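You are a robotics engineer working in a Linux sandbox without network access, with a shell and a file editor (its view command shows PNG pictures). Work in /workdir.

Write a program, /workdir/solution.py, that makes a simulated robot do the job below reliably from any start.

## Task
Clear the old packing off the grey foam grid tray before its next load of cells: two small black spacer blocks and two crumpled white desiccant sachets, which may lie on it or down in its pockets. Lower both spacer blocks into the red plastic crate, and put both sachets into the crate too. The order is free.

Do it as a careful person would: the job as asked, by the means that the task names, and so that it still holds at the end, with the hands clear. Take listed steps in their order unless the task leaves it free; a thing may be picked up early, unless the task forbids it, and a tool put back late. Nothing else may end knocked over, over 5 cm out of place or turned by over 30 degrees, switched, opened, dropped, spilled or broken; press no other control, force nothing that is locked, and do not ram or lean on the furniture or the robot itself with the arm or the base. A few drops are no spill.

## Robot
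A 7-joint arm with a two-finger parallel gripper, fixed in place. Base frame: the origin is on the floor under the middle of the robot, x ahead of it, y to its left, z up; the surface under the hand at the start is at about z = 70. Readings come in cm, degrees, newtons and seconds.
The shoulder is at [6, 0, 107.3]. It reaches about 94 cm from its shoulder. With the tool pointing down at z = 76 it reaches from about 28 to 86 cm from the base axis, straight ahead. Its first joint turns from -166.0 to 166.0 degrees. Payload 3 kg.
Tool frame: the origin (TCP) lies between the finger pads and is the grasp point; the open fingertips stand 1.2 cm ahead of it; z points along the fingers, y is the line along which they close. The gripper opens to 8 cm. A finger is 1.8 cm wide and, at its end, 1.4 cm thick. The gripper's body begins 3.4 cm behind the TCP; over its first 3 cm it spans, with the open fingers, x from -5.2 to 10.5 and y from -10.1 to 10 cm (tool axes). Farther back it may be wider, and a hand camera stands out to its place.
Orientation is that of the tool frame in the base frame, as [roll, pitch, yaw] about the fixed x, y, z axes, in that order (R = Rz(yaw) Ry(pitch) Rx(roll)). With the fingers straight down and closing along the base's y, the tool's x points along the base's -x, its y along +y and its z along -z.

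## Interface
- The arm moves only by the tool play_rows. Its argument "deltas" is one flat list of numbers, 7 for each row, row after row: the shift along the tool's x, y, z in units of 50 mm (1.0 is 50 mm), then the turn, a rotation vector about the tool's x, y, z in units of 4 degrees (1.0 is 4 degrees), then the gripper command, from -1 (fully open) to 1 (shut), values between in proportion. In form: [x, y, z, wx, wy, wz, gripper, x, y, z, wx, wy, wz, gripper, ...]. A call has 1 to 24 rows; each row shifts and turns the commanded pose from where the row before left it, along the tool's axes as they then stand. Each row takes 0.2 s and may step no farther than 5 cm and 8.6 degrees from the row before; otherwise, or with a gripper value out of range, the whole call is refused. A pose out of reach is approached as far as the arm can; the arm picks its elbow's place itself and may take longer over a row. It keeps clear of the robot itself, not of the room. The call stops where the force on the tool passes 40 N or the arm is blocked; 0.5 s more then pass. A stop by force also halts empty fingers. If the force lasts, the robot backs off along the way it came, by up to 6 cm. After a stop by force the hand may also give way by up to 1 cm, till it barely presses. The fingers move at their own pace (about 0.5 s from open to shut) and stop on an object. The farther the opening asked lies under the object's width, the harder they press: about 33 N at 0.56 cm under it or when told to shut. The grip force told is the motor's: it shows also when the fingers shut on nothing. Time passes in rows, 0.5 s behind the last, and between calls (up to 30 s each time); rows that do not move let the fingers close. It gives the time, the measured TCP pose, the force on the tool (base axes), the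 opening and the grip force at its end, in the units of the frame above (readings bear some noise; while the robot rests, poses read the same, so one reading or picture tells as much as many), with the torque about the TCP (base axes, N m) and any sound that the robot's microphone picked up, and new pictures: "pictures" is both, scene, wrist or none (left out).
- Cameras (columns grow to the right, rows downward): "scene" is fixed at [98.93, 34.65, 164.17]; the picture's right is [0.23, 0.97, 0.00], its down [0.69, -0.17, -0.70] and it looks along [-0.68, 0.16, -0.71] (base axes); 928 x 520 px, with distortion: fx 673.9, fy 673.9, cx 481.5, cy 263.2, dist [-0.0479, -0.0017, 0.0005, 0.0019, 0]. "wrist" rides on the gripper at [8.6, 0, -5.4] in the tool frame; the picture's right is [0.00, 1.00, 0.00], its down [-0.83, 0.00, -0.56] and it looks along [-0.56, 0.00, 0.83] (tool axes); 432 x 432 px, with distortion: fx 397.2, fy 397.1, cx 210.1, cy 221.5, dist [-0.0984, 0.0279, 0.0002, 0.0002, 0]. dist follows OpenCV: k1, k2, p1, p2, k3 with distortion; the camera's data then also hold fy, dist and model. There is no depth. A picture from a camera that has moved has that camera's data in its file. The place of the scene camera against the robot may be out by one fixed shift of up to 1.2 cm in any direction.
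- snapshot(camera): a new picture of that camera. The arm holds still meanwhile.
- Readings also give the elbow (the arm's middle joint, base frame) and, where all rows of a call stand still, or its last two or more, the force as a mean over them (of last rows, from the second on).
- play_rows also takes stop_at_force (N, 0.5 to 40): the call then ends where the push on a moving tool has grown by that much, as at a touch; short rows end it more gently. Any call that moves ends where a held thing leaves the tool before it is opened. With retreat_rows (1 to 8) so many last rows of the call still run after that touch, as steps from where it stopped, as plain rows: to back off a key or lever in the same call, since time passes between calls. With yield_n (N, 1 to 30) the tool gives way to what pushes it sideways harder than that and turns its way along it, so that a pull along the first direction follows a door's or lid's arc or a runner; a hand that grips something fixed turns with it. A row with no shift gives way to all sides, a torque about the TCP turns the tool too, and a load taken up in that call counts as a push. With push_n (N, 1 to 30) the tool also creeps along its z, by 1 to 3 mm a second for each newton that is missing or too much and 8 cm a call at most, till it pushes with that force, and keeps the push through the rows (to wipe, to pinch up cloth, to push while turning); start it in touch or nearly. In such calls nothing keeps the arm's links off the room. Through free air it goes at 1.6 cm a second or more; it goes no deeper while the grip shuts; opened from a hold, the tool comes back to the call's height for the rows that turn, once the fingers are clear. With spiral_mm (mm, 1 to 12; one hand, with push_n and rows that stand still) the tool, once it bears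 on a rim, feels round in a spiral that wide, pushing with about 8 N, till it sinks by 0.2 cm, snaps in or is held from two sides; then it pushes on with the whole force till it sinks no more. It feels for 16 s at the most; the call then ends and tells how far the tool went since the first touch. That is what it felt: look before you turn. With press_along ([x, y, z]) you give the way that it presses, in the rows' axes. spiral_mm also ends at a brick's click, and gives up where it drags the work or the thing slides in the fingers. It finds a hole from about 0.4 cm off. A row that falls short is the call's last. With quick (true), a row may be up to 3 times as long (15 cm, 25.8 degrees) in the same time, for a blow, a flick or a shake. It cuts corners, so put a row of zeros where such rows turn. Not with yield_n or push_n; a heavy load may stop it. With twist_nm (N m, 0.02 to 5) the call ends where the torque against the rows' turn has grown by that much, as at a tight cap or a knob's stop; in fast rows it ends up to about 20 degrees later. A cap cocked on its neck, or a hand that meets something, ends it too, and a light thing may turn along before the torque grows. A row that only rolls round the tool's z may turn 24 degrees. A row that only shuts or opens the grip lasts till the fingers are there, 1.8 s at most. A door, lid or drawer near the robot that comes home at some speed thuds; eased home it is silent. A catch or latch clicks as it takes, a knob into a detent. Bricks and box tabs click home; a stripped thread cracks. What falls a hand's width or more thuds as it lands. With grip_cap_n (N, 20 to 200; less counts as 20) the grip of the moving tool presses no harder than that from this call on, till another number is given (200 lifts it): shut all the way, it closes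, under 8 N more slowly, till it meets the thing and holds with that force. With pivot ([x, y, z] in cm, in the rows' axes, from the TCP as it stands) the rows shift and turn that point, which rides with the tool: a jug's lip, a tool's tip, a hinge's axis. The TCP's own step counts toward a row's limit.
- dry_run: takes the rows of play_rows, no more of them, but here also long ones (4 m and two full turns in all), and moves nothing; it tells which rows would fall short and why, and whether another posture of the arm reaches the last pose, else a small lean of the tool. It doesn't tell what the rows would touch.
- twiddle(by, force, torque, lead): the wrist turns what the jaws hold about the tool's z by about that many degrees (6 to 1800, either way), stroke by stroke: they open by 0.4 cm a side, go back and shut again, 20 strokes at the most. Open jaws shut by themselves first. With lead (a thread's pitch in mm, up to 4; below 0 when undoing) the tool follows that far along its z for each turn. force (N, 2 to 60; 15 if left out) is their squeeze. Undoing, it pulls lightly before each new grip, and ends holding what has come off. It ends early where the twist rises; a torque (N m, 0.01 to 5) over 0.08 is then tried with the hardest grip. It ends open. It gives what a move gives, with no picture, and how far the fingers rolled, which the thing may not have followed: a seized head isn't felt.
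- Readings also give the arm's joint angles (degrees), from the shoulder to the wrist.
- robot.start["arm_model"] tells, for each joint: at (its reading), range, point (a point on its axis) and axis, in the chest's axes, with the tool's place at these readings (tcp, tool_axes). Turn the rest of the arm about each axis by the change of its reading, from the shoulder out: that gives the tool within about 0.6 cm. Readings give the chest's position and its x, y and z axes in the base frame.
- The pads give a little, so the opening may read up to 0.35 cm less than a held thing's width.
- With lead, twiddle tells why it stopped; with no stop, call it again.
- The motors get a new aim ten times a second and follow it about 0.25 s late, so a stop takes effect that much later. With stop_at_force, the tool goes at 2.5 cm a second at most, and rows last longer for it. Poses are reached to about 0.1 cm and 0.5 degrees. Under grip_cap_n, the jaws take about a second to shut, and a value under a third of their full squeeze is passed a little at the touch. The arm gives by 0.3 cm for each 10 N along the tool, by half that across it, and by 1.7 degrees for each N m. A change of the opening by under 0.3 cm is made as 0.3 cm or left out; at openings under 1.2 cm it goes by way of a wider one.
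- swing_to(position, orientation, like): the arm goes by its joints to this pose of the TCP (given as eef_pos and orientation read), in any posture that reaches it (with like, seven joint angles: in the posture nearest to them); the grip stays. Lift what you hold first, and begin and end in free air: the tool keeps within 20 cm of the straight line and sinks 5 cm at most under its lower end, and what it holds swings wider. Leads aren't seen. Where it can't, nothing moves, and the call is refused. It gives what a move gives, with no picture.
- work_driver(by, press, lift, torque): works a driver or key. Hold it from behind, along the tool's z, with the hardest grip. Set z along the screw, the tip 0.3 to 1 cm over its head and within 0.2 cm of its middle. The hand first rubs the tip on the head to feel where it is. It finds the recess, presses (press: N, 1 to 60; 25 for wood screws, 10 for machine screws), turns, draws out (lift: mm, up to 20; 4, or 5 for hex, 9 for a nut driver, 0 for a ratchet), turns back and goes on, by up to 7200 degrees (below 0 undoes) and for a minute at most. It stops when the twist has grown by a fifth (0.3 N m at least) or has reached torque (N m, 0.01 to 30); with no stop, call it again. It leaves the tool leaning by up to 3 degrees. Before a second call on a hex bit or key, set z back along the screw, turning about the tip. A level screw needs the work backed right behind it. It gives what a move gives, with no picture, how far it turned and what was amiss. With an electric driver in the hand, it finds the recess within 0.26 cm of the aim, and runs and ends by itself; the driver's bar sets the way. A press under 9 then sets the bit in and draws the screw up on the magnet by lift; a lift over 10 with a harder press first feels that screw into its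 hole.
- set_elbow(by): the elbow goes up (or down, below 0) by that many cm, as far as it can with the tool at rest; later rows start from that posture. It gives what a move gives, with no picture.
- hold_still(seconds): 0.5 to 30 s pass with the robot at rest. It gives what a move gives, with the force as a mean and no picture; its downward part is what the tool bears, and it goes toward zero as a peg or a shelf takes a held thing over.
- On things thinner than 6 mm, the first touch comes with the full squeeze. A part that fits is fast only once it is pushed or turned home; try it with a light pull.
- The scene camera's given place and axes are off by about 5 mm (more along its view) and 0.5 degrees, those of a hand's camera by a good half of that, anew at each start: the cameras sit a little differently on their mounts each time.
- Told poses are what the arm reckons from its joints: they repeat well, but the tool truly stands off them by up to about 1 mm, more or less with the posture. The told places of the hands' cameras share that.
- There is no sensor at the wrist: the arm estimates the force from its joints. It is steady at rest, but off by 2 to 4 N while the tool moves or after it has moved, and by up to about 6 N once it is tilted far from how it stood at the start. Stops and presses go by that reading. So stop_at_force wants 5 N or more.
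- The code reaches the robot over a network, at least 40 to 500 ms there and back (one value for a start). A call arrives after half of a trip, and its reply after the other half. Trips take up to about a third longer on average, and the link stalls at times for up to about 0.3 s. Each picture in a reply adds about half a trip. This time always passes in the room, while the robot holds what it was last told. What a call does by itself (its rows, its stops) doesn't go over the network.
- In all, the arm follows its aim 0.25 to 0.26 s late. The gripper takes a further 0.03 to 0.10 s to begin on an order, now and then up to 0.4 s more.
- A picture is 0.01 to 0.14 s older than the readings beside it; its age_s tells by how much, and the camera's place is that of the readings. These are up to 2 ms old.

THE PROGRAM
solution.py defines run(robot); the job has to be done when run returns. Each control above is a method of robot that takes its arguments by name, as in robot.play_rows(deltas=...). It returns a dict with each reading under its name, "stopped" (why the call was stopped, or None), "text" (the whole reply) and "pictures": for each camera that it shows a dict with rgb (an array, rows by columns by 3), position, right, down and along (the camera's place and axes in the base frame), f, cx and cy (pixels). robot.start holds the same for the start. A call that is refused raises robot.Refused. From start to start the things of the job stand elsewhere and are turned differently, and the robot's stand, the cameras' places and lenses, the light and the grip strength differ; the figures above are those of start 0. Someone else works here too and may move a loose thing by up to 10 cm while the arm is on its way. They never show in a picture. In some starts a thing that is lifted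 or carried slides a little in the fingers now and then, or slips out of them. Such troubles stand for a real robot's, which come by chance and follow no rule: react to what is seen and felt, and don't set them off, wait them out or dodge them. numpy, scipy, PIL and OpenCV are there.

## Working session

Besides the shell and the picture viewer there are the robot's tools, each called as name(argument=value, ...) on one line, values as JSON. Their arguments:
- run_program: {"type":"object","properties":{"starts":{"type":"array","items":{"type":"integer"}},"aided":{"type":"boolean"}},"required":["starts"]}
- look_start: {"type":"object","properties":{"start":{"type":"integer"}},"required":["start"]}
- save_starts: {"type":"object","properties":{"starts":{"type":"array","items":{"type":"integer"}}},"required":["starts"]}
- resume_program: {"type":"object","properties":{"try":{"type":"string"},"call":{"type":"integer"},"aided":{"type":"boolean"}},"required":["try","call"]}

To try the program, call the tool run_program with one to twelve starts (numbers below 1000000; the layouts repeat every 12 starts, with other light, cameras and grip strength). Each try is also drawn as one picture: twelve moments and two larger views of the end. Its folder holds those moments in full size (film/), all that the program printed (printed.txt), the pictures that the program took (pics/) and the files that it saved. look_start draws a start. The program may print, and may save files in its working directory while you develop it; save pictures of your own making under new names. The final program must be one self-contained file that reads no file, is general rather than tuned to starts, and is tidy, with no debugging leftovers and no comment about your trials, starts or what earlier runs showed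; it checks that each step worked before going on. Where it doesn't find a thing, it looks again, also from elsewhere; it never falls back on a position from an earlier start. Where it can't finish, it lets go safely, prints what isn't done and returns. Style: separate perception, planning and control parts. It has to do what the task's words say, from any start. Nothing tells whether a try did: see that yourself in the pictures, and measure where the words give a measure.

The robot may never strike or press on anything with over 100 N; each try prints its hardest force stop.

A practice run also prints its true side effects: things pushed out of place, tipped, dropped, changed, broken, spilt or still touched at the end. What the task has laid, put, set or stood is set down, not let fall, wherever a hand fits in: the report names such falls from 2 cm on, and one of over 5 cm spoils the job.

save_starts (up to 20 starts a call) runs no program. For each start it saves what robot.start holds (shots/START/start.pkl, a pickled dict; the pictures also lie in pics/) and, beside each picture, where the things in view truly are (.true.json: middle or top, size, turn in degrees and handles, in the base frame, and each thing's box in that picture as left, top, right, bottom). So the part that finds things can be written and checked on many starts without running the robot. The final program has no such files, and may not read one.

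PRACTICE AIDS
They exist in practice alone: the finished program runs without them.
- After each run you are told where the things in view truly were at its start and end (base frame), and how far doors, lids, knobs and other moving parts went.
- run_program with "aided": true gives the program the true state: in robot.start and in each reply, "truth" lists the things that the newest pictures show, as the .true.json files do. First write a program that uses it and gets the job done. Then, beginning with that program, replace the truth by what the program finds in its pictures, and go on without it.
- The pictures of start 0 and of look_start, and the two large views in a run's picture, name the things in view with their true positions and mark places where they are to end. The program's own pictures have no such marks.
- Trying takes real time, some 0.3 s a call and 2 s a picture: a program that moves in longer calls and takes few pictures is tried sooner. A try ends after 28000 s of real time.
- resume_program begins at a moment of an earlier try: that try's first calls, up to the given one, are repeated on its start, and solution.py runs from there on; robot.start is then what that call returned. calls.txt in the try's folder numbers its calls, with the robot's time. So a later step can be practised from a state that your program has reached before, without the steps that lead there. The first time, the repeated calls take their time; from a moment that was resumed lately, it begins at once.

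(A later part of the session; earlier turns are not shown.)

```bash
cd /workdir; cat > dev/util.py <<'E'
import pickle,cv2,numpy as np,json
def project(p,P):
    d=np.asarray(P,float)-np.asarray(p['position'])
    z=d@np.asarray(p['along']); x=d@np.asarray(p['right'])/z; y=d@np.asarray(p['down'])/z
    k1,k2,p1,p2,k3=p['dist']; r2=x*x+y*y; s=1+k1*r2+k2*r2*r2+k3*r2**3
    xd=x*s+2*p1*x*y+p2*(r2+2*x*x); yd=y*s+p1*(r2+2*y*y)+2*p2*x*y
    return np.stack([p['f']*xd+p['cx'],p['fy']*yd+p['cy']],-1)
def ray(p,uv):
    K=np.array([[p['f'],0,p['cx']],[0,p['fy'],p['cy']],[0,0,1.]])
    n=cv2.undistortPoints(np.asarray(uv,float).reshape(-1,1,2),K,np.asarray(p['dist'],float)).reshape(-1,2)
    return n[:,:1]*p['right']+n[:,1:]*p['down']+np.asarray(p['along'])
def hit(p,uv,z):
    r=ray(p,uv); o=np.asarray(p['position']); return o+r*((z-o[2])/r[:,2])[:,None]
def ortho(p,c,yaw,z,ur,vr,res):
    u=np.arange(ur[0],ur[1],res); v=np.arange(vr[0],vr[1],res)
    U,V=np.meshgrid(u,v); a=np.radians(yaw)
    P=np.stack([c[0]+U*np.cos(a)+V*np.sin(a),c[1]+U*np.sin(a)-V*np.cos(a),np.full_like(U,z)],-1)
    q=project(p,P).astype(np.float32)
    return cv2.remap(p['rgb'],q[...,0],q[...,1],cv2.INTER_CUBIC)
E
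cat > dev/o1.py <<'E'
import sys; sys.path.insert(0,'dev')
from util import *
s=pickle.load(open('shots/4/start.pkl','rb'))
p=s['pictures']['scene']
a=ortho(p,(52,20.6),45,80.1,(-20,90),(-100,20),0.125)
s=pickle.load(open('shots/8/start.pkl','rb'))
p=s['pictures']['wrist']
b=ortho(p,(52,7.2),45,80.1,(-12,24),(-33,15),0.05)
cv2.imwrite('dev/o.png',np.hstack([a,b])[:,:,::-1])
for i,uv in ((0,(262,200)),(4,(230,283)),(8,(757,390)),(11,(1122-928,852-520)),(10,(795,988-520))):
    p=pickle.load(open(f'shots/{i}/start.pkl','rb'))['pictures']['scene']
    print(i,hit(p,[uv],74))
E
python3 dev/o1.py
```

```text
0 [[-16.91638264  15.19329288  74.        ]]
4 [[-18.8392463   15.61756132  74.        ]]
8 [[-16.49780153  16.87446236  74.        ]]
11 [[-16.9909533   20.42698866  74.        ]]
10 [[-16.02898709  16.62718581  74.        ]]
```

View /workdir/dev/o.png

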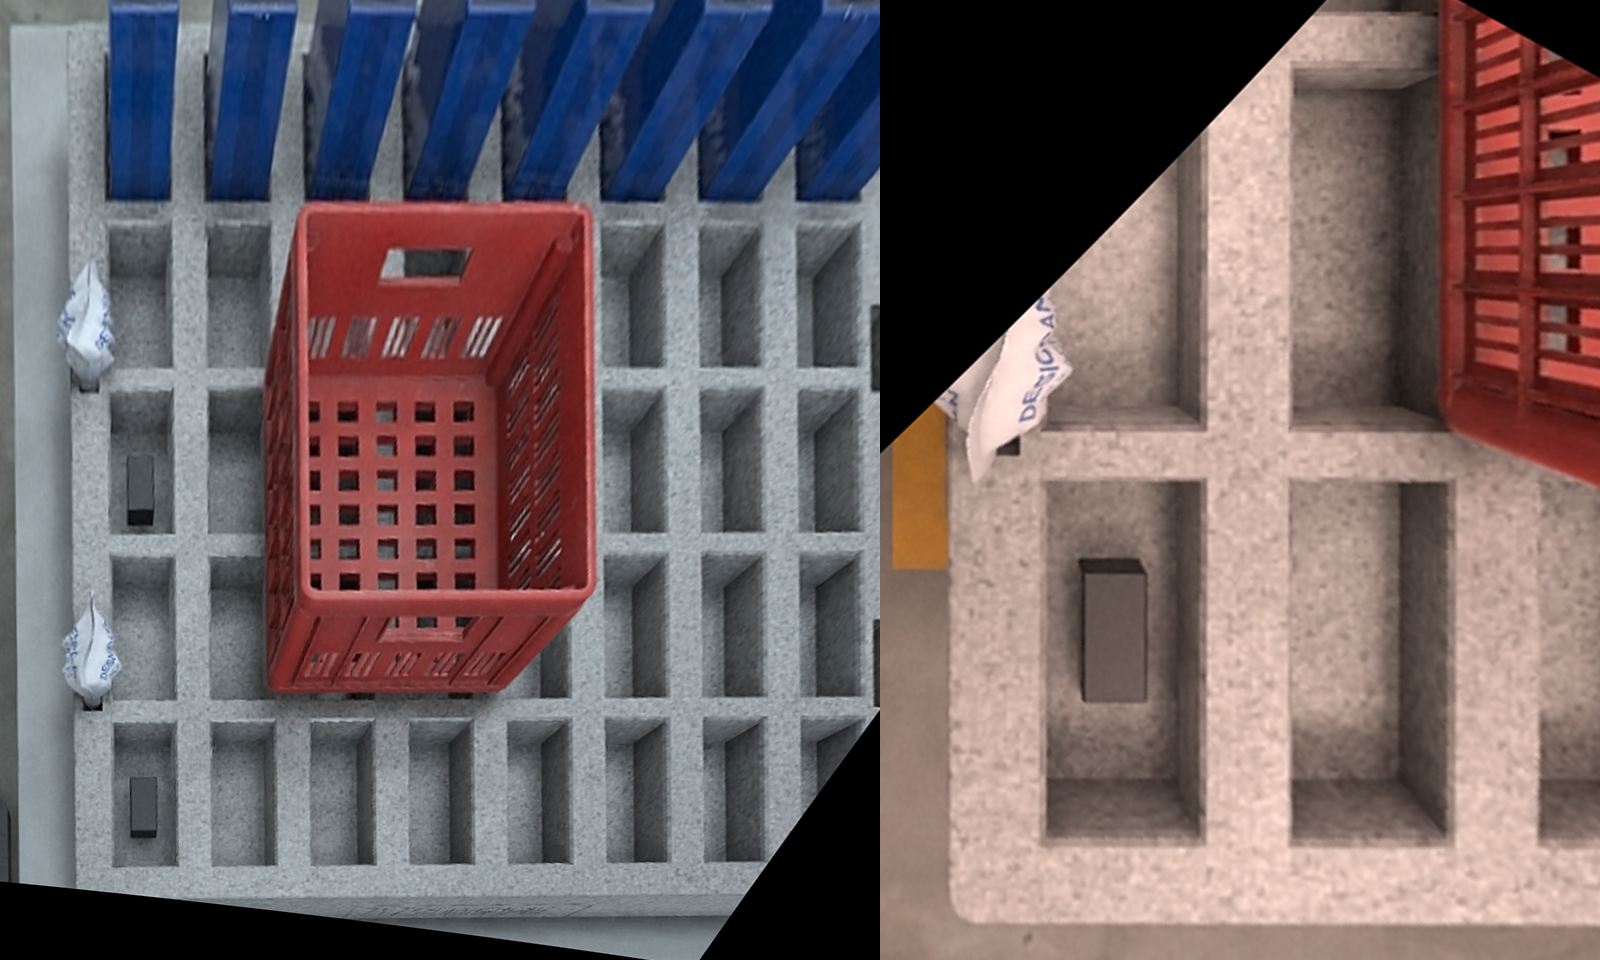

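```bash
cd /workdir; cat > dev/lib.txt <<'E'
import numpy as np, pickle
from scipy.spatial.transform import Rotation as Rot

def down(az, lean=0.0):
    """az: azimuth (deg) of the tool's -x; lean>0 tips the fingers toward az"""
    return (Rot.from_euler('z',az,degrees=True)*Rot.from_euler('y',-lean,degrees=True)).as_matrix()@np.diag([-1.,1,-1])
class Arm:
    def __init__(s,robot):
        s.r=robot; s.take(robot.start); s.grip=-1; s.log=[]
    def take(s,o):
        s.o=o; s.p=np.array(o['eef_pos'],float); s.R=Rot.from_euler('xyz',o['orientation'],degrees=True).as_matrix(); return o
    def rows(s,p,R,step=4.0,turn=7.0):
        rv=Rot.from_matrix(s.R.T@R).as_rotvec(); d=np.asarray(p)-s.p
        n=int(max(1,np.ceil(np.linalg.norm(d)/step),np.ceil(np.degrees(np.linalg.norm(rv))/turn)))
        out=[]
        for i in range(n):
            Ri=s.R@Rot.from_rotvec(rv*i/n).as_matrix()
            out.append([*(Ri.T@d/n/5),*(np.degrees(rv)/n/4),s.grip])
        return out
    def go(s,p,R=None,step=4.0,pictures='none',tag='',**k):
        R=s.R if R is None else R
        rows=s.rows(p,R,step)
        for i in range(0,len(rows),24):
            last=i+24>=len(rows)
            o=s.take(s.r.play_rows(deltas=[float(x) for r in rows[i:i+24] for x in r],**k))
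            if o['stopped']: break
        e=np.degrees(Rot.from_matrix(s.R.T@R).magnitude())
        print(tag,'t',o['t'],'go',np.round(p,2),'err',np.round(s.p-p,2),round(e,2),'F',o['contact_force'],'w',o['grip_width'],o['gripper_force'],'q',o['joint angles'],o['stopped'])
        return o
    def set(s,g,n=3,**k):
        s.grip=g
        o=s.take(s.r.play_rows(deltas=[0,0,0,0,0,0,g]*n,**k))
        print('grip',g,'t',o['t'],o['eef_pos'],o['grip_width'],o['gripper_force'],o['contact_force'],o['stopped'])
        return o
    def snap(s,cam='wrist',tag=''):
        o=s.r.snapshot(camera=cam)
        s.log.append(dict(tag=tag,cam=cam,pic=o['pictures'][cam],p=s.p,R=s.R,truth=o.get('truth'),w=s.o['grip_width']))
        return o
    def save(s):
        pickle.dump(s.log,open('log.pkl','wb'))
CAM=np.array([8.6,0,-5.4]); AL=np.array([-0.5636,0,0.826])
def view(target,az,lean,dist):
    R=down(az,lean); return np.asarray(target)-R@(CAM+AL*dist),R
def things(o,name):
    t=o['truth']; t=t['things'] if isinstance(t,dict) else t
    return [x for x in t if name in x['name']]
E
cat dev/lib.txt > solution.py; cat >> solution.py <<'E'
def run(robot):
    a=Arm(robot)
    print(robot.start['truth'])
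    S=things(robot.start,'sachet'); B=things(robot.start,'block'); C=things(robot.start,'crate')[0]
    yaw=B[0]['yaw']
    S.sort(key=lambda x:-x['centre'][0]); B.sort(key=lambda x:-x['centre'][0])
    c=np.array(C['top']); u=np.array([np.cos(np.radians(yaw)),np.sin(np.radians(yaw)),0]); v=np.array([-u[1],u[0],0])
    s=np.array(S[0]['centre'])
    o=a.go(s+[0,0,30],down(yaw)); print(o['text']); print(o.keys())
    o=a.snap(tag='a'); print(o['text'],o.keys())
    for az,lean,d in ((yaw,-34,30),(yaw,-34,22),(yaw,-15,22),(yaw+90,0,22),(yaw-90,0,22)):
        p,R=view(s,az,lean,d)
        a.go(a.p+[0,0,6])
        a.go(p+[0,0,6],R); a.go(p,R); a.go(p,R); a.snap(tag='s')
    a.go(s+[0,0,15],down(yaw-90)); a.snap()
    a.go(s+[0,0,8],down(yaw-90)); a.snap()
    a.go(s+[0,0,1],down(yaw-90),step=1,stop_at_force=8); a.snap(); a.snap('scene')
    a.set(1,5); a.snap()
    a.go(s+[0,0,8],step=2); a.snap(); a.snap('scene')
    a.go(a.p+[0,0,18]); a.snap()
    t=c-u*7-v*5
    a.go([t[0],t[1],108],down(yaw+0)); a.snap(); a.snap('scene')
    for dz in (108,100,90,84):
      for du in (-8,-4,0):
        p=c+u*du; p[2]=dz
        rows=a.rows(p,down(yaw))
        print(dz,du,robot.dry_run(deltas=[float(x) for r in rows for x in r])['text'])
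    a.save()
E
```

```text
(no output)
```

run_program(starts=[0], aided=true)

```text
start 0: the program ran to its end; ended at 48 s after 57 calls; force stops 0; side effects: sachet is still touched; picture: runs/002_start0/film.png
truly, at the start (base frame, cm): spacer block middle [19.0, 60.7, 75.7], turned 45.0 degrees; reject crate top [47.4, 75.0, 81.3], turned 135.0 degrees; spacer block middle [48.5, 31.2, 75.7], turned 45.0 degrees; desiccant sachet middle [32.7, 37.9, 82.2], turned 45.0 degrees; desiccant sachet middle [4.3, 65.9, 82.9], turned 45.0 degrees
truly, at the end (base frame, cm): spacer block middle [19.0, 60.7, 75.7], turned 45.0 degrees; reject crate top [47.4, 75.0, 81.3], turned 135.0 degrees; spacer block middle [48.5, 31.2, 75.7], turned 45.0 degrees; desiccant sachet middle [45.7, 66.5, 105.6], turned 136.0 degrees; desiccant sachet middle [4.3, 65.9, 82.9], turned 45.0 degrees; reject crate middle [47.4, 75.0, 88.6], turned 135.0 degrees; foam grid tray middle [49.9, 91.6, 75.0], turned 45.0 degrees
3.6, 2.8, 21.0, 144.2, -1.9, 33.2, 101.0] None
 t 36.9 go [32.7 37.9 83.2] err [-0.04 -0.01  0.06] 0.32 F [1.2, -0.4, 0.9] w 8.0 0.0 q [35.5, 13.7, 17.7, 144.2, -10.6, 22.9, 107.8] None
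grip 1 t 39.3 [32.66, 37.96, 83.87] 2.97 26.2 [1.7, 1.2, 12.1] None
 t 40.8 go [32.7 37.9 90.2] err [ 0.01 -0.14 -0.71] 0.58 F [-0.4, 1.9, -3.2] w 2.4 29.0 q [33.6, 3.6, 20.9, 144.4, -2.2, 32.4, 101.5] None
 t 42.7 go [ 32.71  37.76 107.49] err [-0.07 -0.03  0.11] 0.1 F [0.8, 0.0, -3.5] w 2.38 28.6 q [33.5, -15.7, 20.1, 134.0, 6.2, 61.1, 95.1] None
 t 46.4 go [ 45.99  66.51 108.  ] err [-0.07 -0.09 -0.12] 0.14 F [-0.1, -1.3, -2.6] w 2.36 28.0 q [55.6, 57.6, 11.2, 28.2, -9.5, 94.6, 16.0] None
108 -8 would fall short: row 1 (row 1: the arm is stretched; short by 2.6 cm and 0.0 degrees; no clear posture reaches the last pose from here; it does with the tool turned by [30.0, 0.0, 0.0] degrees about the base axes)
108 -4 would fall short: row 1, 2 (row 1: the arm is stretched; short by 3.1 cm and 0.0 degrees; no clear posture reaches the last pose from here; it does with the tool turned by [30.0, 0.0, 0.0] degrees about the base axes)
108 0 would fall short: row 1, 2, 3 (row 1: the arm is stretched; short by 3.1 cm and 0.0 degrees; no clear posture reaches the last pose from here)
100 -8 every row is in reach
100 -4 would fall short: row 1, 2, 3 (row 1: the arm is stretched; short by 3.3 cm and 0.0 degrees; no clear posture reaches the last pose from here; it does with the tool turned by [30.0, 0.0, 0.0] degrees about the base axes)
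100 0 would fall short: row 1, 2, 3 (row 1: the arm is stretched; short by 4.0 cm and 0.0 degrees; no clear posture reaches the last pose from here)
90 -8 every row is in reach
90 -4 would fall short: row 4, 5 (row 4: the arm is stretched; short by 3.8 cm and 0.0 degrees; no clear posture reaches the last pose from here; it does with the tool turned by [30.0, 0.0, 0.0] degrees about the base axes)
90 0 would fall short: row 1, 2, 3, 4, 5 (row 1: the arm is stretched; short by 4.0 cm and 0.0 degrees; no clear posture reaches the last pose from here)
84 -8 every row is in reach
84 -4 would fall short: row 6, 7 (row 6: the arm is stretched; short by 3.6 cm and 0.0 degrees; no clear posture reaches the last pose from here; it does with the tool turned by [30.0, 0.0, 0.0] degrees about the base axes)
84 0 would fall short: row 1, 3, 4, 5, 6, 7 (row 1: the arm is stretched; short by 2.4 cm and 0.0 degrees; no clear posture reaches the last pose from here)
```

```bash
cd /workdir; ls runs/002_start0 runs/002_start0/pics | head -60; cut -c1-260 runs/002_start0/printed.txt | head -70
cat > dev/sheet.py <<'E'
import sys,glob,cv2,numpy as np
d=sys.argv[1]; cam=sys.argv[2] if len(sys.argv)>2 else 'wrist'
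fs=sorted(glob.glob(d+f'/pics/*_{cam}.png'))
if len(sys.argv)>3: fs=fs[int(sys.argv[3]):int(sys.argv[4])]
ims=[]
for f in fs:
    im=cv2.imread(f); cv2.putText(im,f.split('/')[-1][:3],(5,20),0,.6,(0,255,0),2); ims.append(im)
n=4 if cam=='wrist' else 2
while len(ims)%n: ims.append(np.zeros_like(ims[0]))
cv2.imwrite('dev/sheet.png',np.vstack([np.hstack(ims[i:i+n]) for i in range(0,len(ims),n)]))
E
python3 dev/sheet.py runs/002_start0 wrist 1 13
```

```text
runs/002_start0:
calls.txt
film
film.png
log.pkl
pics
printed.txt
solution.py

runs/002_start0/pics:
000_scene.json
000_scene.png
000_wrist.json
000_wrist.png
002_wrist.json
002_wrist.png
008_wrist.json
008_wrist.png
013_wrist.json
013_wrist.png
019_wrist.json
019_wrist.png
025_wrist.json
025_wrist.png
032_wrist.json
032_wrist.png
034_wrist.json
034_wrist.png
037_wrist.json
037_wrist.png
039_wrist.json
039_wrist.png
040_scene.json
040_scene.png
042_wrist.json
042_wrist.png
044_wrist.json
044_wrist.png
045_scene.json
045_scene.png
047_wrist.json
047_wrist.png
050_wrist.json
050_wrist.png
051_scene.json
051_scene.png
[{'name': 'spacer block', 'centre': [19.0, 60.7, 75.7], 'size': [3.5, 7.0, 2.7], 'yaw': 45.0, 'tilt': 0, 'foot_top_z': [74.4, 77.1]}, {'name': 'reject crate', 'top': [47.4, 75.0, 81.3], 'size': [36.2, 26.2], 'yaw': 135.0}, {'name': 'spacer block', 'centre': [4
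 t 2.0 go [ 32.7  37.9 112.2] err [-0.05  0.    0.01] 0.41 F [0.1, -1.7, -0.3] w 8.0 0.0 q [44.9, -16.8, 9.1, 129.0, 2.8, 67.6, 7.2] None
t: 2.0
eef_pos: [32.65, 37.9, 112.21]
orientation: [-179.9, 0.0, -134.6]
contact_force: [0.1, -1.7, -0.3]
moment: [0.44, -0.12, 0.1]
grip_width: 8.0
gripper_force: 0.0
joint angles: [44.9, -16.8, 9.1, 129.0, 2.8, 67.6, 7.2]
elbow: [4.11, -0.0, 139.9]
joints allow a turn about the tool's z of: [140.0, -220.0]
chest position: [-0.02, -0.01, 107.31]
chest axes: [[1.0, 0.0, 0.0001], [0.0, 1.0, 0.0001], [-0.0001, -0.0001, 1.0]]
dict_keys(['stopped', 'text', 't', 'eef_pos', 'orientation', 'contact_force', 'moment', 'grip_width', 'gripper_force', 'joint angles', 'elbow', "joints allow a turn about the tool's z of", 'chest position', 'chest axes', 'truth', 'pictures'])
taken dict_keys(['stopped', 'text', 'taken', 'truth', 'pictures'])
 t 3.2 go [ 32.65  37.9  118.21] err [ 0.05 -0.03  0.01] 0.33 F [0.6, -0.7, -1.2] w 8.0 0.0 q [44.5, -18.0, 9.0, 121.4, 2.9, 76.3, 7.2] None
 t 4.9 go [ 35.49  40.69 108.91] err [-0.   -0.02 -0.06] 0.22 F [-1.0, 1.2, -1.3] w 8.0 0.0 q [43.7, 13.9, 9.5, 96.0, 2.6, 104.1, 8.4] None
 t 5.9 go [ 35.49  40.69 102.91] err [-0.01 -0.02  0.1 ] 0.45 F [0.4, 1.2, -0.9] w 8.0 0.1 q [43.6, 16.0, 9.6, 101.7, 2.4, 96.3, 8.5] None
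 t 6.8 go [ 35.49  40.69 102.91] err [ 0.03  0.04 -0.1 ] 0.14 F [-0.1, 0.0, -1.3] w 8.0 0.0 q [43.6, 16.2, 9.7, 101.7, 2.2, 96.1, 8.2] None
 t 7.9 go [ 35.52  40.73 108.81] err [-0.04 -0.06 -0.03] 0.41 F [-0.1, 1.4, -3.5] w 8.0 0.1 q [43.2, 13.5, 10.1, 96.5, 2.6, 103.5, 8.4] None
 t 8.9 go [ 35.52  40.72 100.91] err [-0.02  0.04  0.07] 0.22 F [2.2, -0.3, 0.6] w 8.0 0.0 q [43.1, 17.3, 10.3, 103.0, 1.9, 93.8, 8.2] None
 t 9.9 go [35.52 40.72 94.91] err [ 0.04 -0.04 -0.04] 0.19 F [0.5, 0.9, -0.8] w 8.0 0.0 q [45.6, 21.2, 7.4, 106.6, 2.0, 86.2, 7.4] None
 t 10.8 go [35.52 40.72 94.91] err [ 0.06 -0.02  0.1 ] 0.38 F [0.3, 1.6, -2.6] w 8.0 0.0 q [45.6, 21.0, 7.4, 106.7, 2.3, 86.2, 7.8] None
 t 11.9 go [ 35.58  40.7  101.01] err [-0.04  0.04  0.03] 0.2 F [-1.7, 0.0, -2.1] w 8.0 0.1 q [45.1, 17.0, 7.9, 103.3, 2.6, 93.5, 8.1] None
 t 13.3 go [ 32.44  37.64 101.52] err [-0.03 -0.05 -0.07] 0.0 F [0.3, 0.3, -0.8] w 8.0 0.1 q [45.3, -2.8, 8.7, 128.3, 2.9, 69.4, 7.5] None
 t 14.3 go [32.44 37.64 95.52] err [ 0.02  0.07 -0.  ] 0.1 F [0.1, 1.6, -1.0] w 8.0 0.1 q [45.1, 2.4, 9.1, 131.6, 2.3, 60.9, 7.9] None
 t 15.1 go [32.44 37.64 95.52] err [-0.04 -0.05 -0.02] 0.1 F [1.0, 1.4, -1.5] w 8.0 0.1 q [45.0, 2.2, 9.1, 131.9, 2.3, 60.8, 7.8] None
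 t 16.3 go [ 32.4   37.59 101.5 ] err [ 0.02 -0.03 -0.01] 0.14 F [0.7, 0.4, -0.4] w 8.0 0.0 q [44.6, -3.0, 9.3, 128.3, 2.9, 69.5, 7.5] None
 t 19.7 go [ 35.39  35.21 100.97] err [-0.04  0.06 -0.01] 0.5 F [-0.5, -1.8, -1.5] w 8.0 0.1 q [46.8, -10.7, 3.4, 140.4, 0.8, 50.2, -85.9] None
 t 20.7 go [35.39 35.21 94.97] err [0.04 0.02 0.1 ] 0.14 F [0.8, 0.1, -2.0] w 8.0 0.1 q [46.4, -4.5, 3.8, 143.7, 0.4, 40.8, -85.0] None
 t 21.5 go [35.39 35.21 94.97] err [ 0.03  0.03 -0.08] 0.1 F [0.6, -0.7, -1.9] w 8.0 0.0 q [46.4, -4.3, 3.8, 143.8, 0.4, 40.5, -85.0] None
 t 22.7 go [ 35.42  35.24 100.89] err [-0.04 -0.05  0.07] 0.14 F [0.5, -2.1, -2.2] w 8.0 0.0 q [46.1, -10.7, 3.9, 140.5, 0.9, 50.2, -85.4] None
 t 29.1 go [ 30.01  40.59 100.97] err [ 0.05  0.03 -0.08] 0.64 F [1.3, -1.2, -1.9] w 8.0 0.0 q [36.8, -8.8, 22.4, 137.7, 4.1, 51.0, 101.7] None
 t 30.1 go [30.01 40.59 94.97] err [-0.01 -0.02 -0.03] 0.14 F [1.4, 0.3, -0.8] w 8.0 0.1 q [36.3, -2.7, 23.2, 141.5, 1.5, 40.9, 103.2] None
 t 31.0 go [30.01 40.59 94.97] err [-0.02 -0.02 -0.  ] 0.14 F [1.3, 0.4, -1.2] w 8.0 0.0 q [36.3, -2.7, 23.2, 141.4, 1.6, 41.0, 103.1] None
 t 32.2 go [32.7 37.9 97.2] err [ 0.02 -0.01  0.  ] 0.24 F [0.1, 1.2, -1.5] w 8.0 0.1 q [34.3, -6.6, 20.5, 141.8, 3.4, 44.3, 97.1] None
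 t 33.4 go [32.7 37.9 90.2] err [0.04 0.02 0.  ] 0.14 F [1.1, -0.9, -1.1] w 8.0 0.1 q [33.6, 2.8, 21.0, 144.2, -1.9, 33.2, 101.0] None
 t 36.9 go [32.7 37.9 83.2] err [-0.04 -0.01  0.06] 0.32 F [1.2, -0.4, 0.9] w 8.0 0.0 q [35.5, 13.7, 17.7, 144.2, -10.6, 22.9, 107.8] None
grip 1 t 39.3 [32.66, 37.96, 83.87] 2.97 26.2 [1.7, 1.2, 12.1] None
 t 40.8 go [32.7 37.9 90.2] err [ 0.01 -0.14 -0.71] 0.58 F [-0.4, 1.9, -3.2] w 2.4 29.0 q [33.6, 3.6, 20.9, 144.4, -2.2, 32.4, 101.5] None
 t 42.7 go [ 32.71  37.76 107.49] err [-0.07 -0.03  0.11] 0.1 F [0.8, 0.0, -3.5] w 2.38 28.6 q [33.5, -15.7, 20.1, 134.0, 6.2, 61.1, 95.1] None
 t 46.4 go [ 45.99  66.51 108.  ] err [-0.07 -0.09 -0.12] 0.14 F [-0.1, -1.3, -2.6] w 2.36 28.0 q [55.6, 57.6, 11.2, 28.2, -9.5, 94.6, 16.0] None
108 -8 would fall short: row 1 (row 1: the arm is stretched; short by 2.6 cm and 0.0 degrees; no clear posture reaches the last pose from here; it does with the tool turned by [30.0, 0.0, 0.0] degrees about the base axes)
108 -4 would fall short: row 1, 2 (row 1: the arm is stretched; short by 3.1 cm and 0.0 degrees; no clear posture reaches the last pose from here; it does with the tool turned by [30.0, 0.0, 0.0] degrees about the base axes)
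108 0 would fall short: row 1, 2, 3 (row 1: the arm is stretched; short by 3.1 cm and 0.0 degrees; no clear posture reaches the last pose from here)
100 -8 every row is in reach
100 -4 would fall short: row 1, 2, 3 (row 1: the arm is stretched; short by 3.3 cm and 0.0 degrees; no clear posture reaches the last pose from here; it does with the tool turned by [30.0, 0.0, 0.0] degrees about the base axes)
100 0 would fall short: row 1, 2, 3 (row 1: the arm is stretched; short by 4.0 cm and 0.0 degrees; no clear posture reaches the last pose from here)
90 -8 every row is in reach
90 -4 would fall short: row 4, 5 (row 4: the arm is stretched; short by 3.8 cm and 0.0 degrees; no clear posture reaches the last pose from here; it does with the tool turned by [30.0, 0.0, 0.0] degrees about the base axes)
90 0 would fall short: row 1, 2, 3, 4, 5 (row 1: the arm is stretched; short by 4.0 cm and 0.0 degrees; no clear posture reaches the last pose from here)
84 -8 every row is in reach
84 -4 would fall short: row 6, 7 (row 6: the arm is stretched; short by 3.6 cm and 0.0 degrees; no clear posture reaches the last pose from here; it does with the tool turned by [30.0, 0.0, 0.0] degrees about the base axes)
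84 0 would fall short: row 1, 3, 4, 5, 6, 7 (row 1: the arm is stretched; short by 2.4 cm and 0.0 degrees; no clear posture reaches the last pose from here)
```

View /workdir/dev/sheet.png

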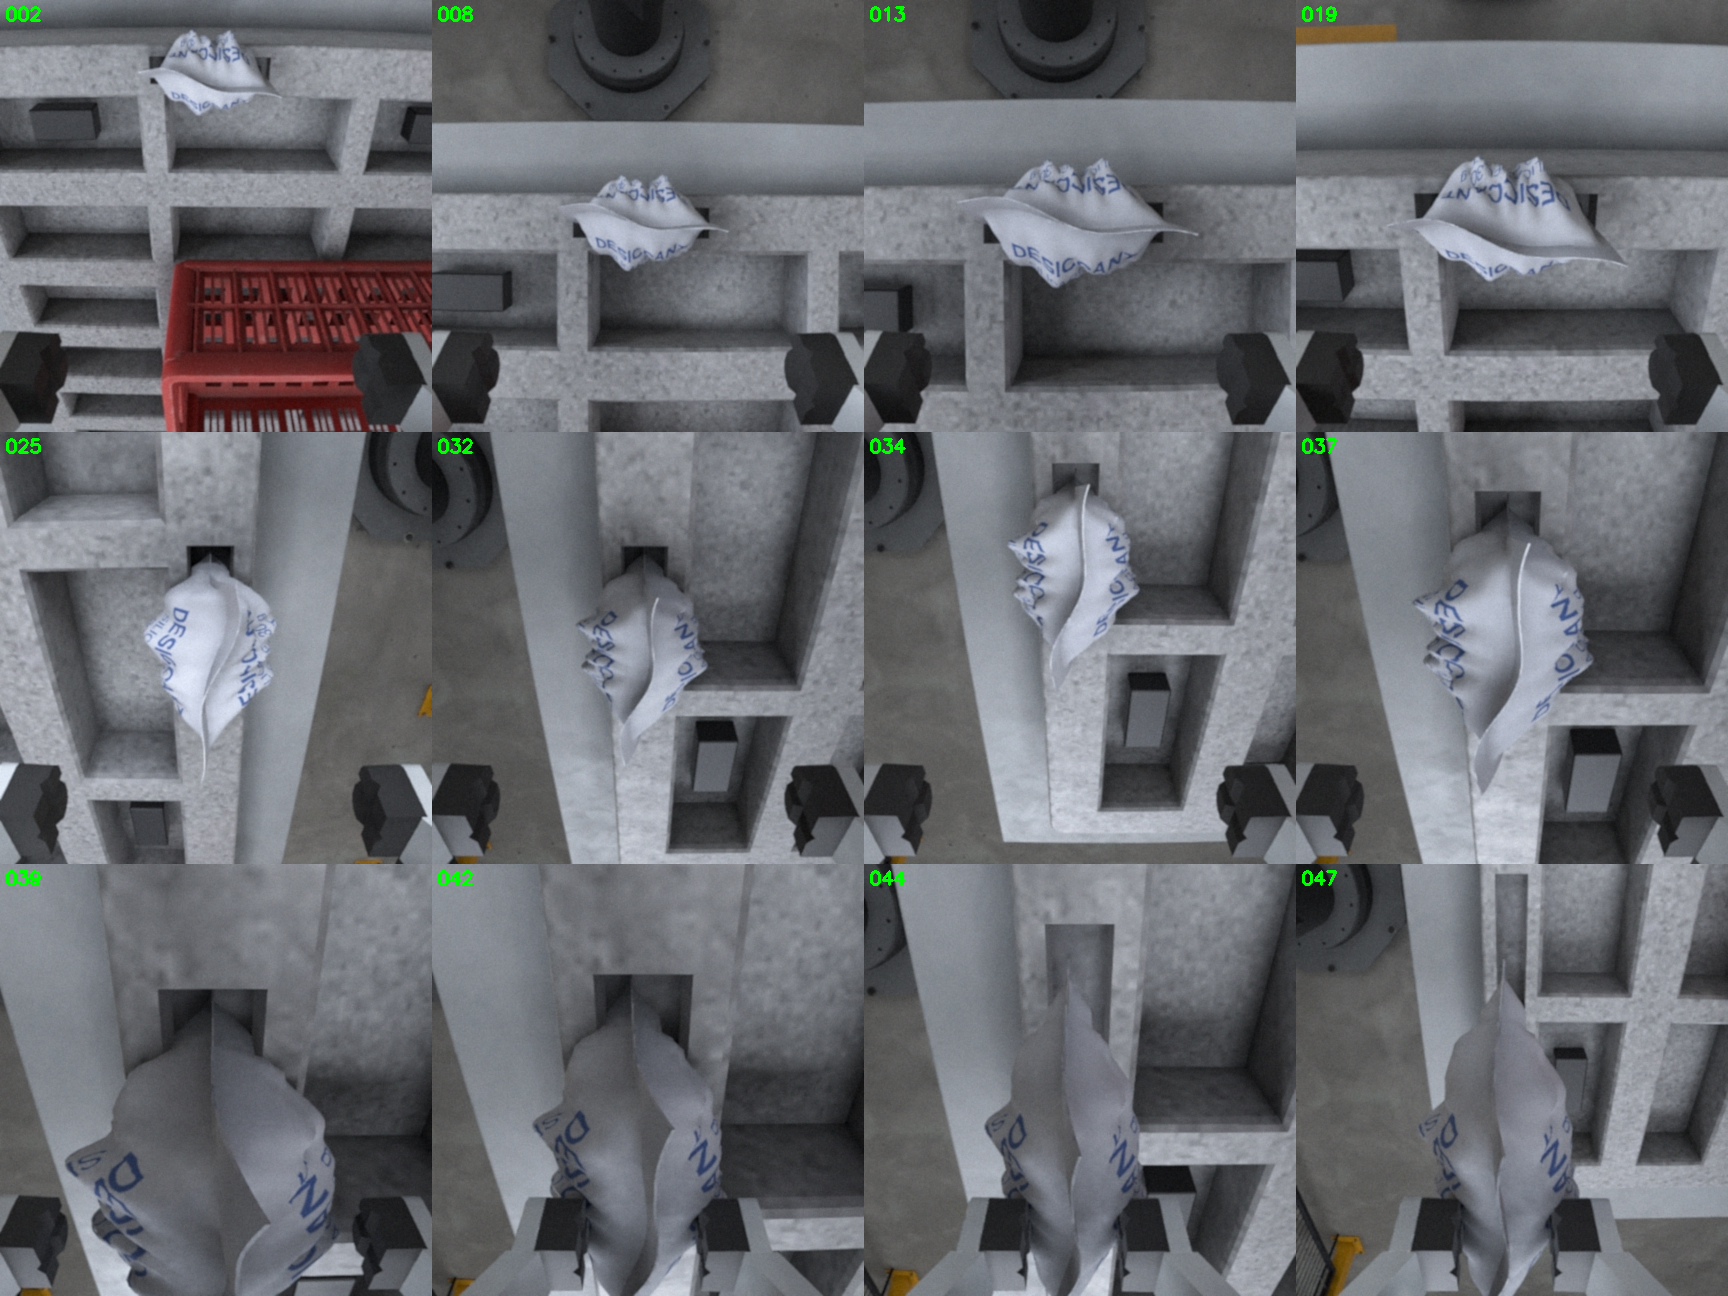

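View /workdir/runs/002_start0/film.png

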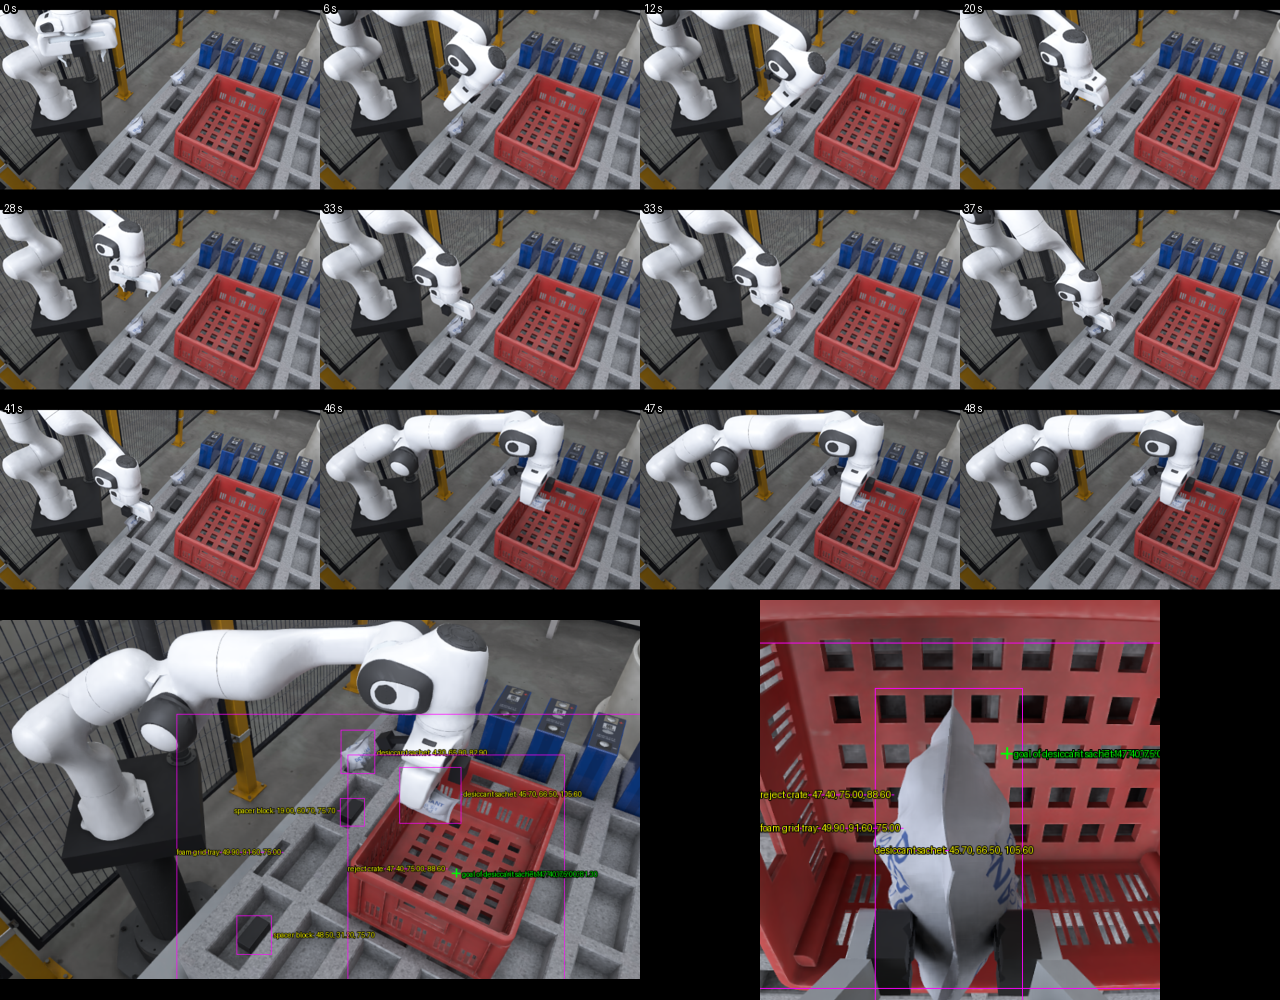

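```bash
cd /workdir; cat dev/lib.txt > solution.py; cat >> solution.py <<'E'
SH=np.array([6,0,107.3])
def j7(p,az): return np.degrees(np.arctan2(p[1],p[0]-6))-az
def travel(a,p,az,lean=0,step=3.0,tag='travel',**k):
    """with explicit unwrapped azimuth"""
    n=int(max(1,np.ceil(abs(az-a.az)/150)))
    p0=a.p.copy(); az0=a.az; l0=a.lean
    for i in range(1,n+1):
        f=i/n
        o=a.go(p0+(np.asarray(p)-p0)*f,down(az0+(az-az0)*f,l0+(lean-l0)*f),step=step,tag=tag,**k)
        if o['stopped']: break
    a.az=az0+(az-az0)*f; a.lean=lean
    return o
def near(o,name,p):
    t=[x for x in things(o,name) if 'centre' in x]
    return min(t,key=lambda x:np.linalg.norm(np.array(x['centre'])-p)) if t else None
def run(robot):
    a=Arm(robot); a.az=0; a.lean=0
    a.log.append(dict(tag='start',cam='scene',pic=robot.start['pictures']['scene'],truth=robot.start['truth']))
    S=things(robot.start,'sachet'); B=things(robot.start,'block'); C=[x for x in things(robot.start,'crate') if 'top' in x][0]
    yaw=B[0]['yaw']
    c=np.array(C['top']); u=np.array([np.cos(np.radians(yaw)),np.sin(np.radians(yaw)),0]); v=np.array([-u[1],u[0],0])
    S.sort(key=lambda x:np.dot(x['centre'],v)); B.sort(key=lambda x:np.dot(x['centre'],v))
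    far=np.dot(c-SH,v)>10
    slots=[(-6.5,-6.3,0),(-6.5,0.9+(0 if far else 5),0),(-3.5,6,12),(-2,-6,12)]
    for k,t in enumerate(B+S):
        s=np.array(t['centre']); blk='block' in t['name']; name='block' if blk else 'sachet'
        print('=====',name,s)
        az=yaw if blk else yaw+90
        travel(a,[*a.p[:2],max(a.p[2],106)],a.az,a.lean)
        p,R=view(s,az,-20,36) if blk else view(s,az,0,36)
        p[2]=max(p[2],104)
        travel(a,p,az,-20 if blk else 0); o=a.snap(tag=f'{name}{k}far')
        t=near(o,name,s); print(t); s=np.array(t['centre'])
        if blk:
            p,R=view(s,az,-20,22); travel(a,p,az,-20); o=a.snap(tag=f'{name}{k}mid')
            t=near(o,name,s); print(t); s=np.array(t['centre'])
        d=(t['yaw']-yaw+90)%180-90
        az+=d
        travel(a,[s[0],s[1],84 if blk else 92],az); o=a.snap(tag=f'{name}{k}near')
        t=near(o,name,s); print(t); s=np.array(t['centre'])
        az+=(t['yaw']-yaw+90)%180-90-d
        travel(a,[s[0],s[1],80 if blk else 90],az); o=a.snap(tag=f'{name}{k}near2')
        zg=t['foot_top_z'][0]+(2.5 if blk else 5.3)
        o=a.go([s[0],s[1],zg],down(az),step=1,stop_at_force=8,tag='down'); o=a.snap(tag=f'{name}{k}down'); print(near(o,name,s))
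        o=a.set(1,4); o=a.snap(tag=f'{name}{k}shut'); print(near(o,name,s))
        o=a.go([s[0],s[1],zg+8],step=2,tag='lift')
        if not o['stopped']: o=a.go([s[0],s[1],102 if blk else 106],step=3,tag='lift')
        du,dv,lean=slots[k]
        q=c+u*du+v*dv
        if not o['stopped']:
            oo=a.snap(tag=f'{name}{k}up'); print(near(oo,name,a.p))
            o=travel(a,[q[0],q[1],102 if blk else 106],yaw+180,-lean)
        if o['stopped'] or o['grip_width']<1:
            print('LOST',o['text']); a.set(-1); oo=a.snap(tag='lost'); print(oo['truth']); oo=a.snap('scene',tag='lost'); print(oo['truth']); continue
        oo=a.snap(tag=f'{name}{k}over'); print(near(oo,name,a.p),things(oo,'crate'))
        cc=[x for x in things(oo,'crate') if 'top' in x]
        if cc and np.linalg.norm(np.array(cc[0]['top'])-c)>0.5:
            print('CRATE MOVED',cc); c=np.array(cc[0]['top']); q=c+u*du+v*dv
            travel(a,[q[0],q[1],102 if blk else 106],yaw+180,-lean)
        zr=81.3+(2.5 if blk else 6.2)
        o=a.go([q[0],q[1],zr+3],step=2,tag='lower')
        o=a.go([q[0],q[1],zr],step=1,stop_at_force=6,tag='set'); print(o['text'] if o['stopped'] else '')
        oo=a.snap('scene',tag=f'{name}{k}set'); print(near(oo,name,a.p))
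        a.set(-1,3)
        o=a.go([q[0],q[1],102],step=3,tag='out'); oo=a.snap(tag=f'{name}{k}out'); print(near(oo,name,q))
        travel(a,np.array([q[0],q[1],106])-u*8,a.az,0)
    a.snap('scene',tag='end')
    a.save()
E
```

```text
(no output)
```

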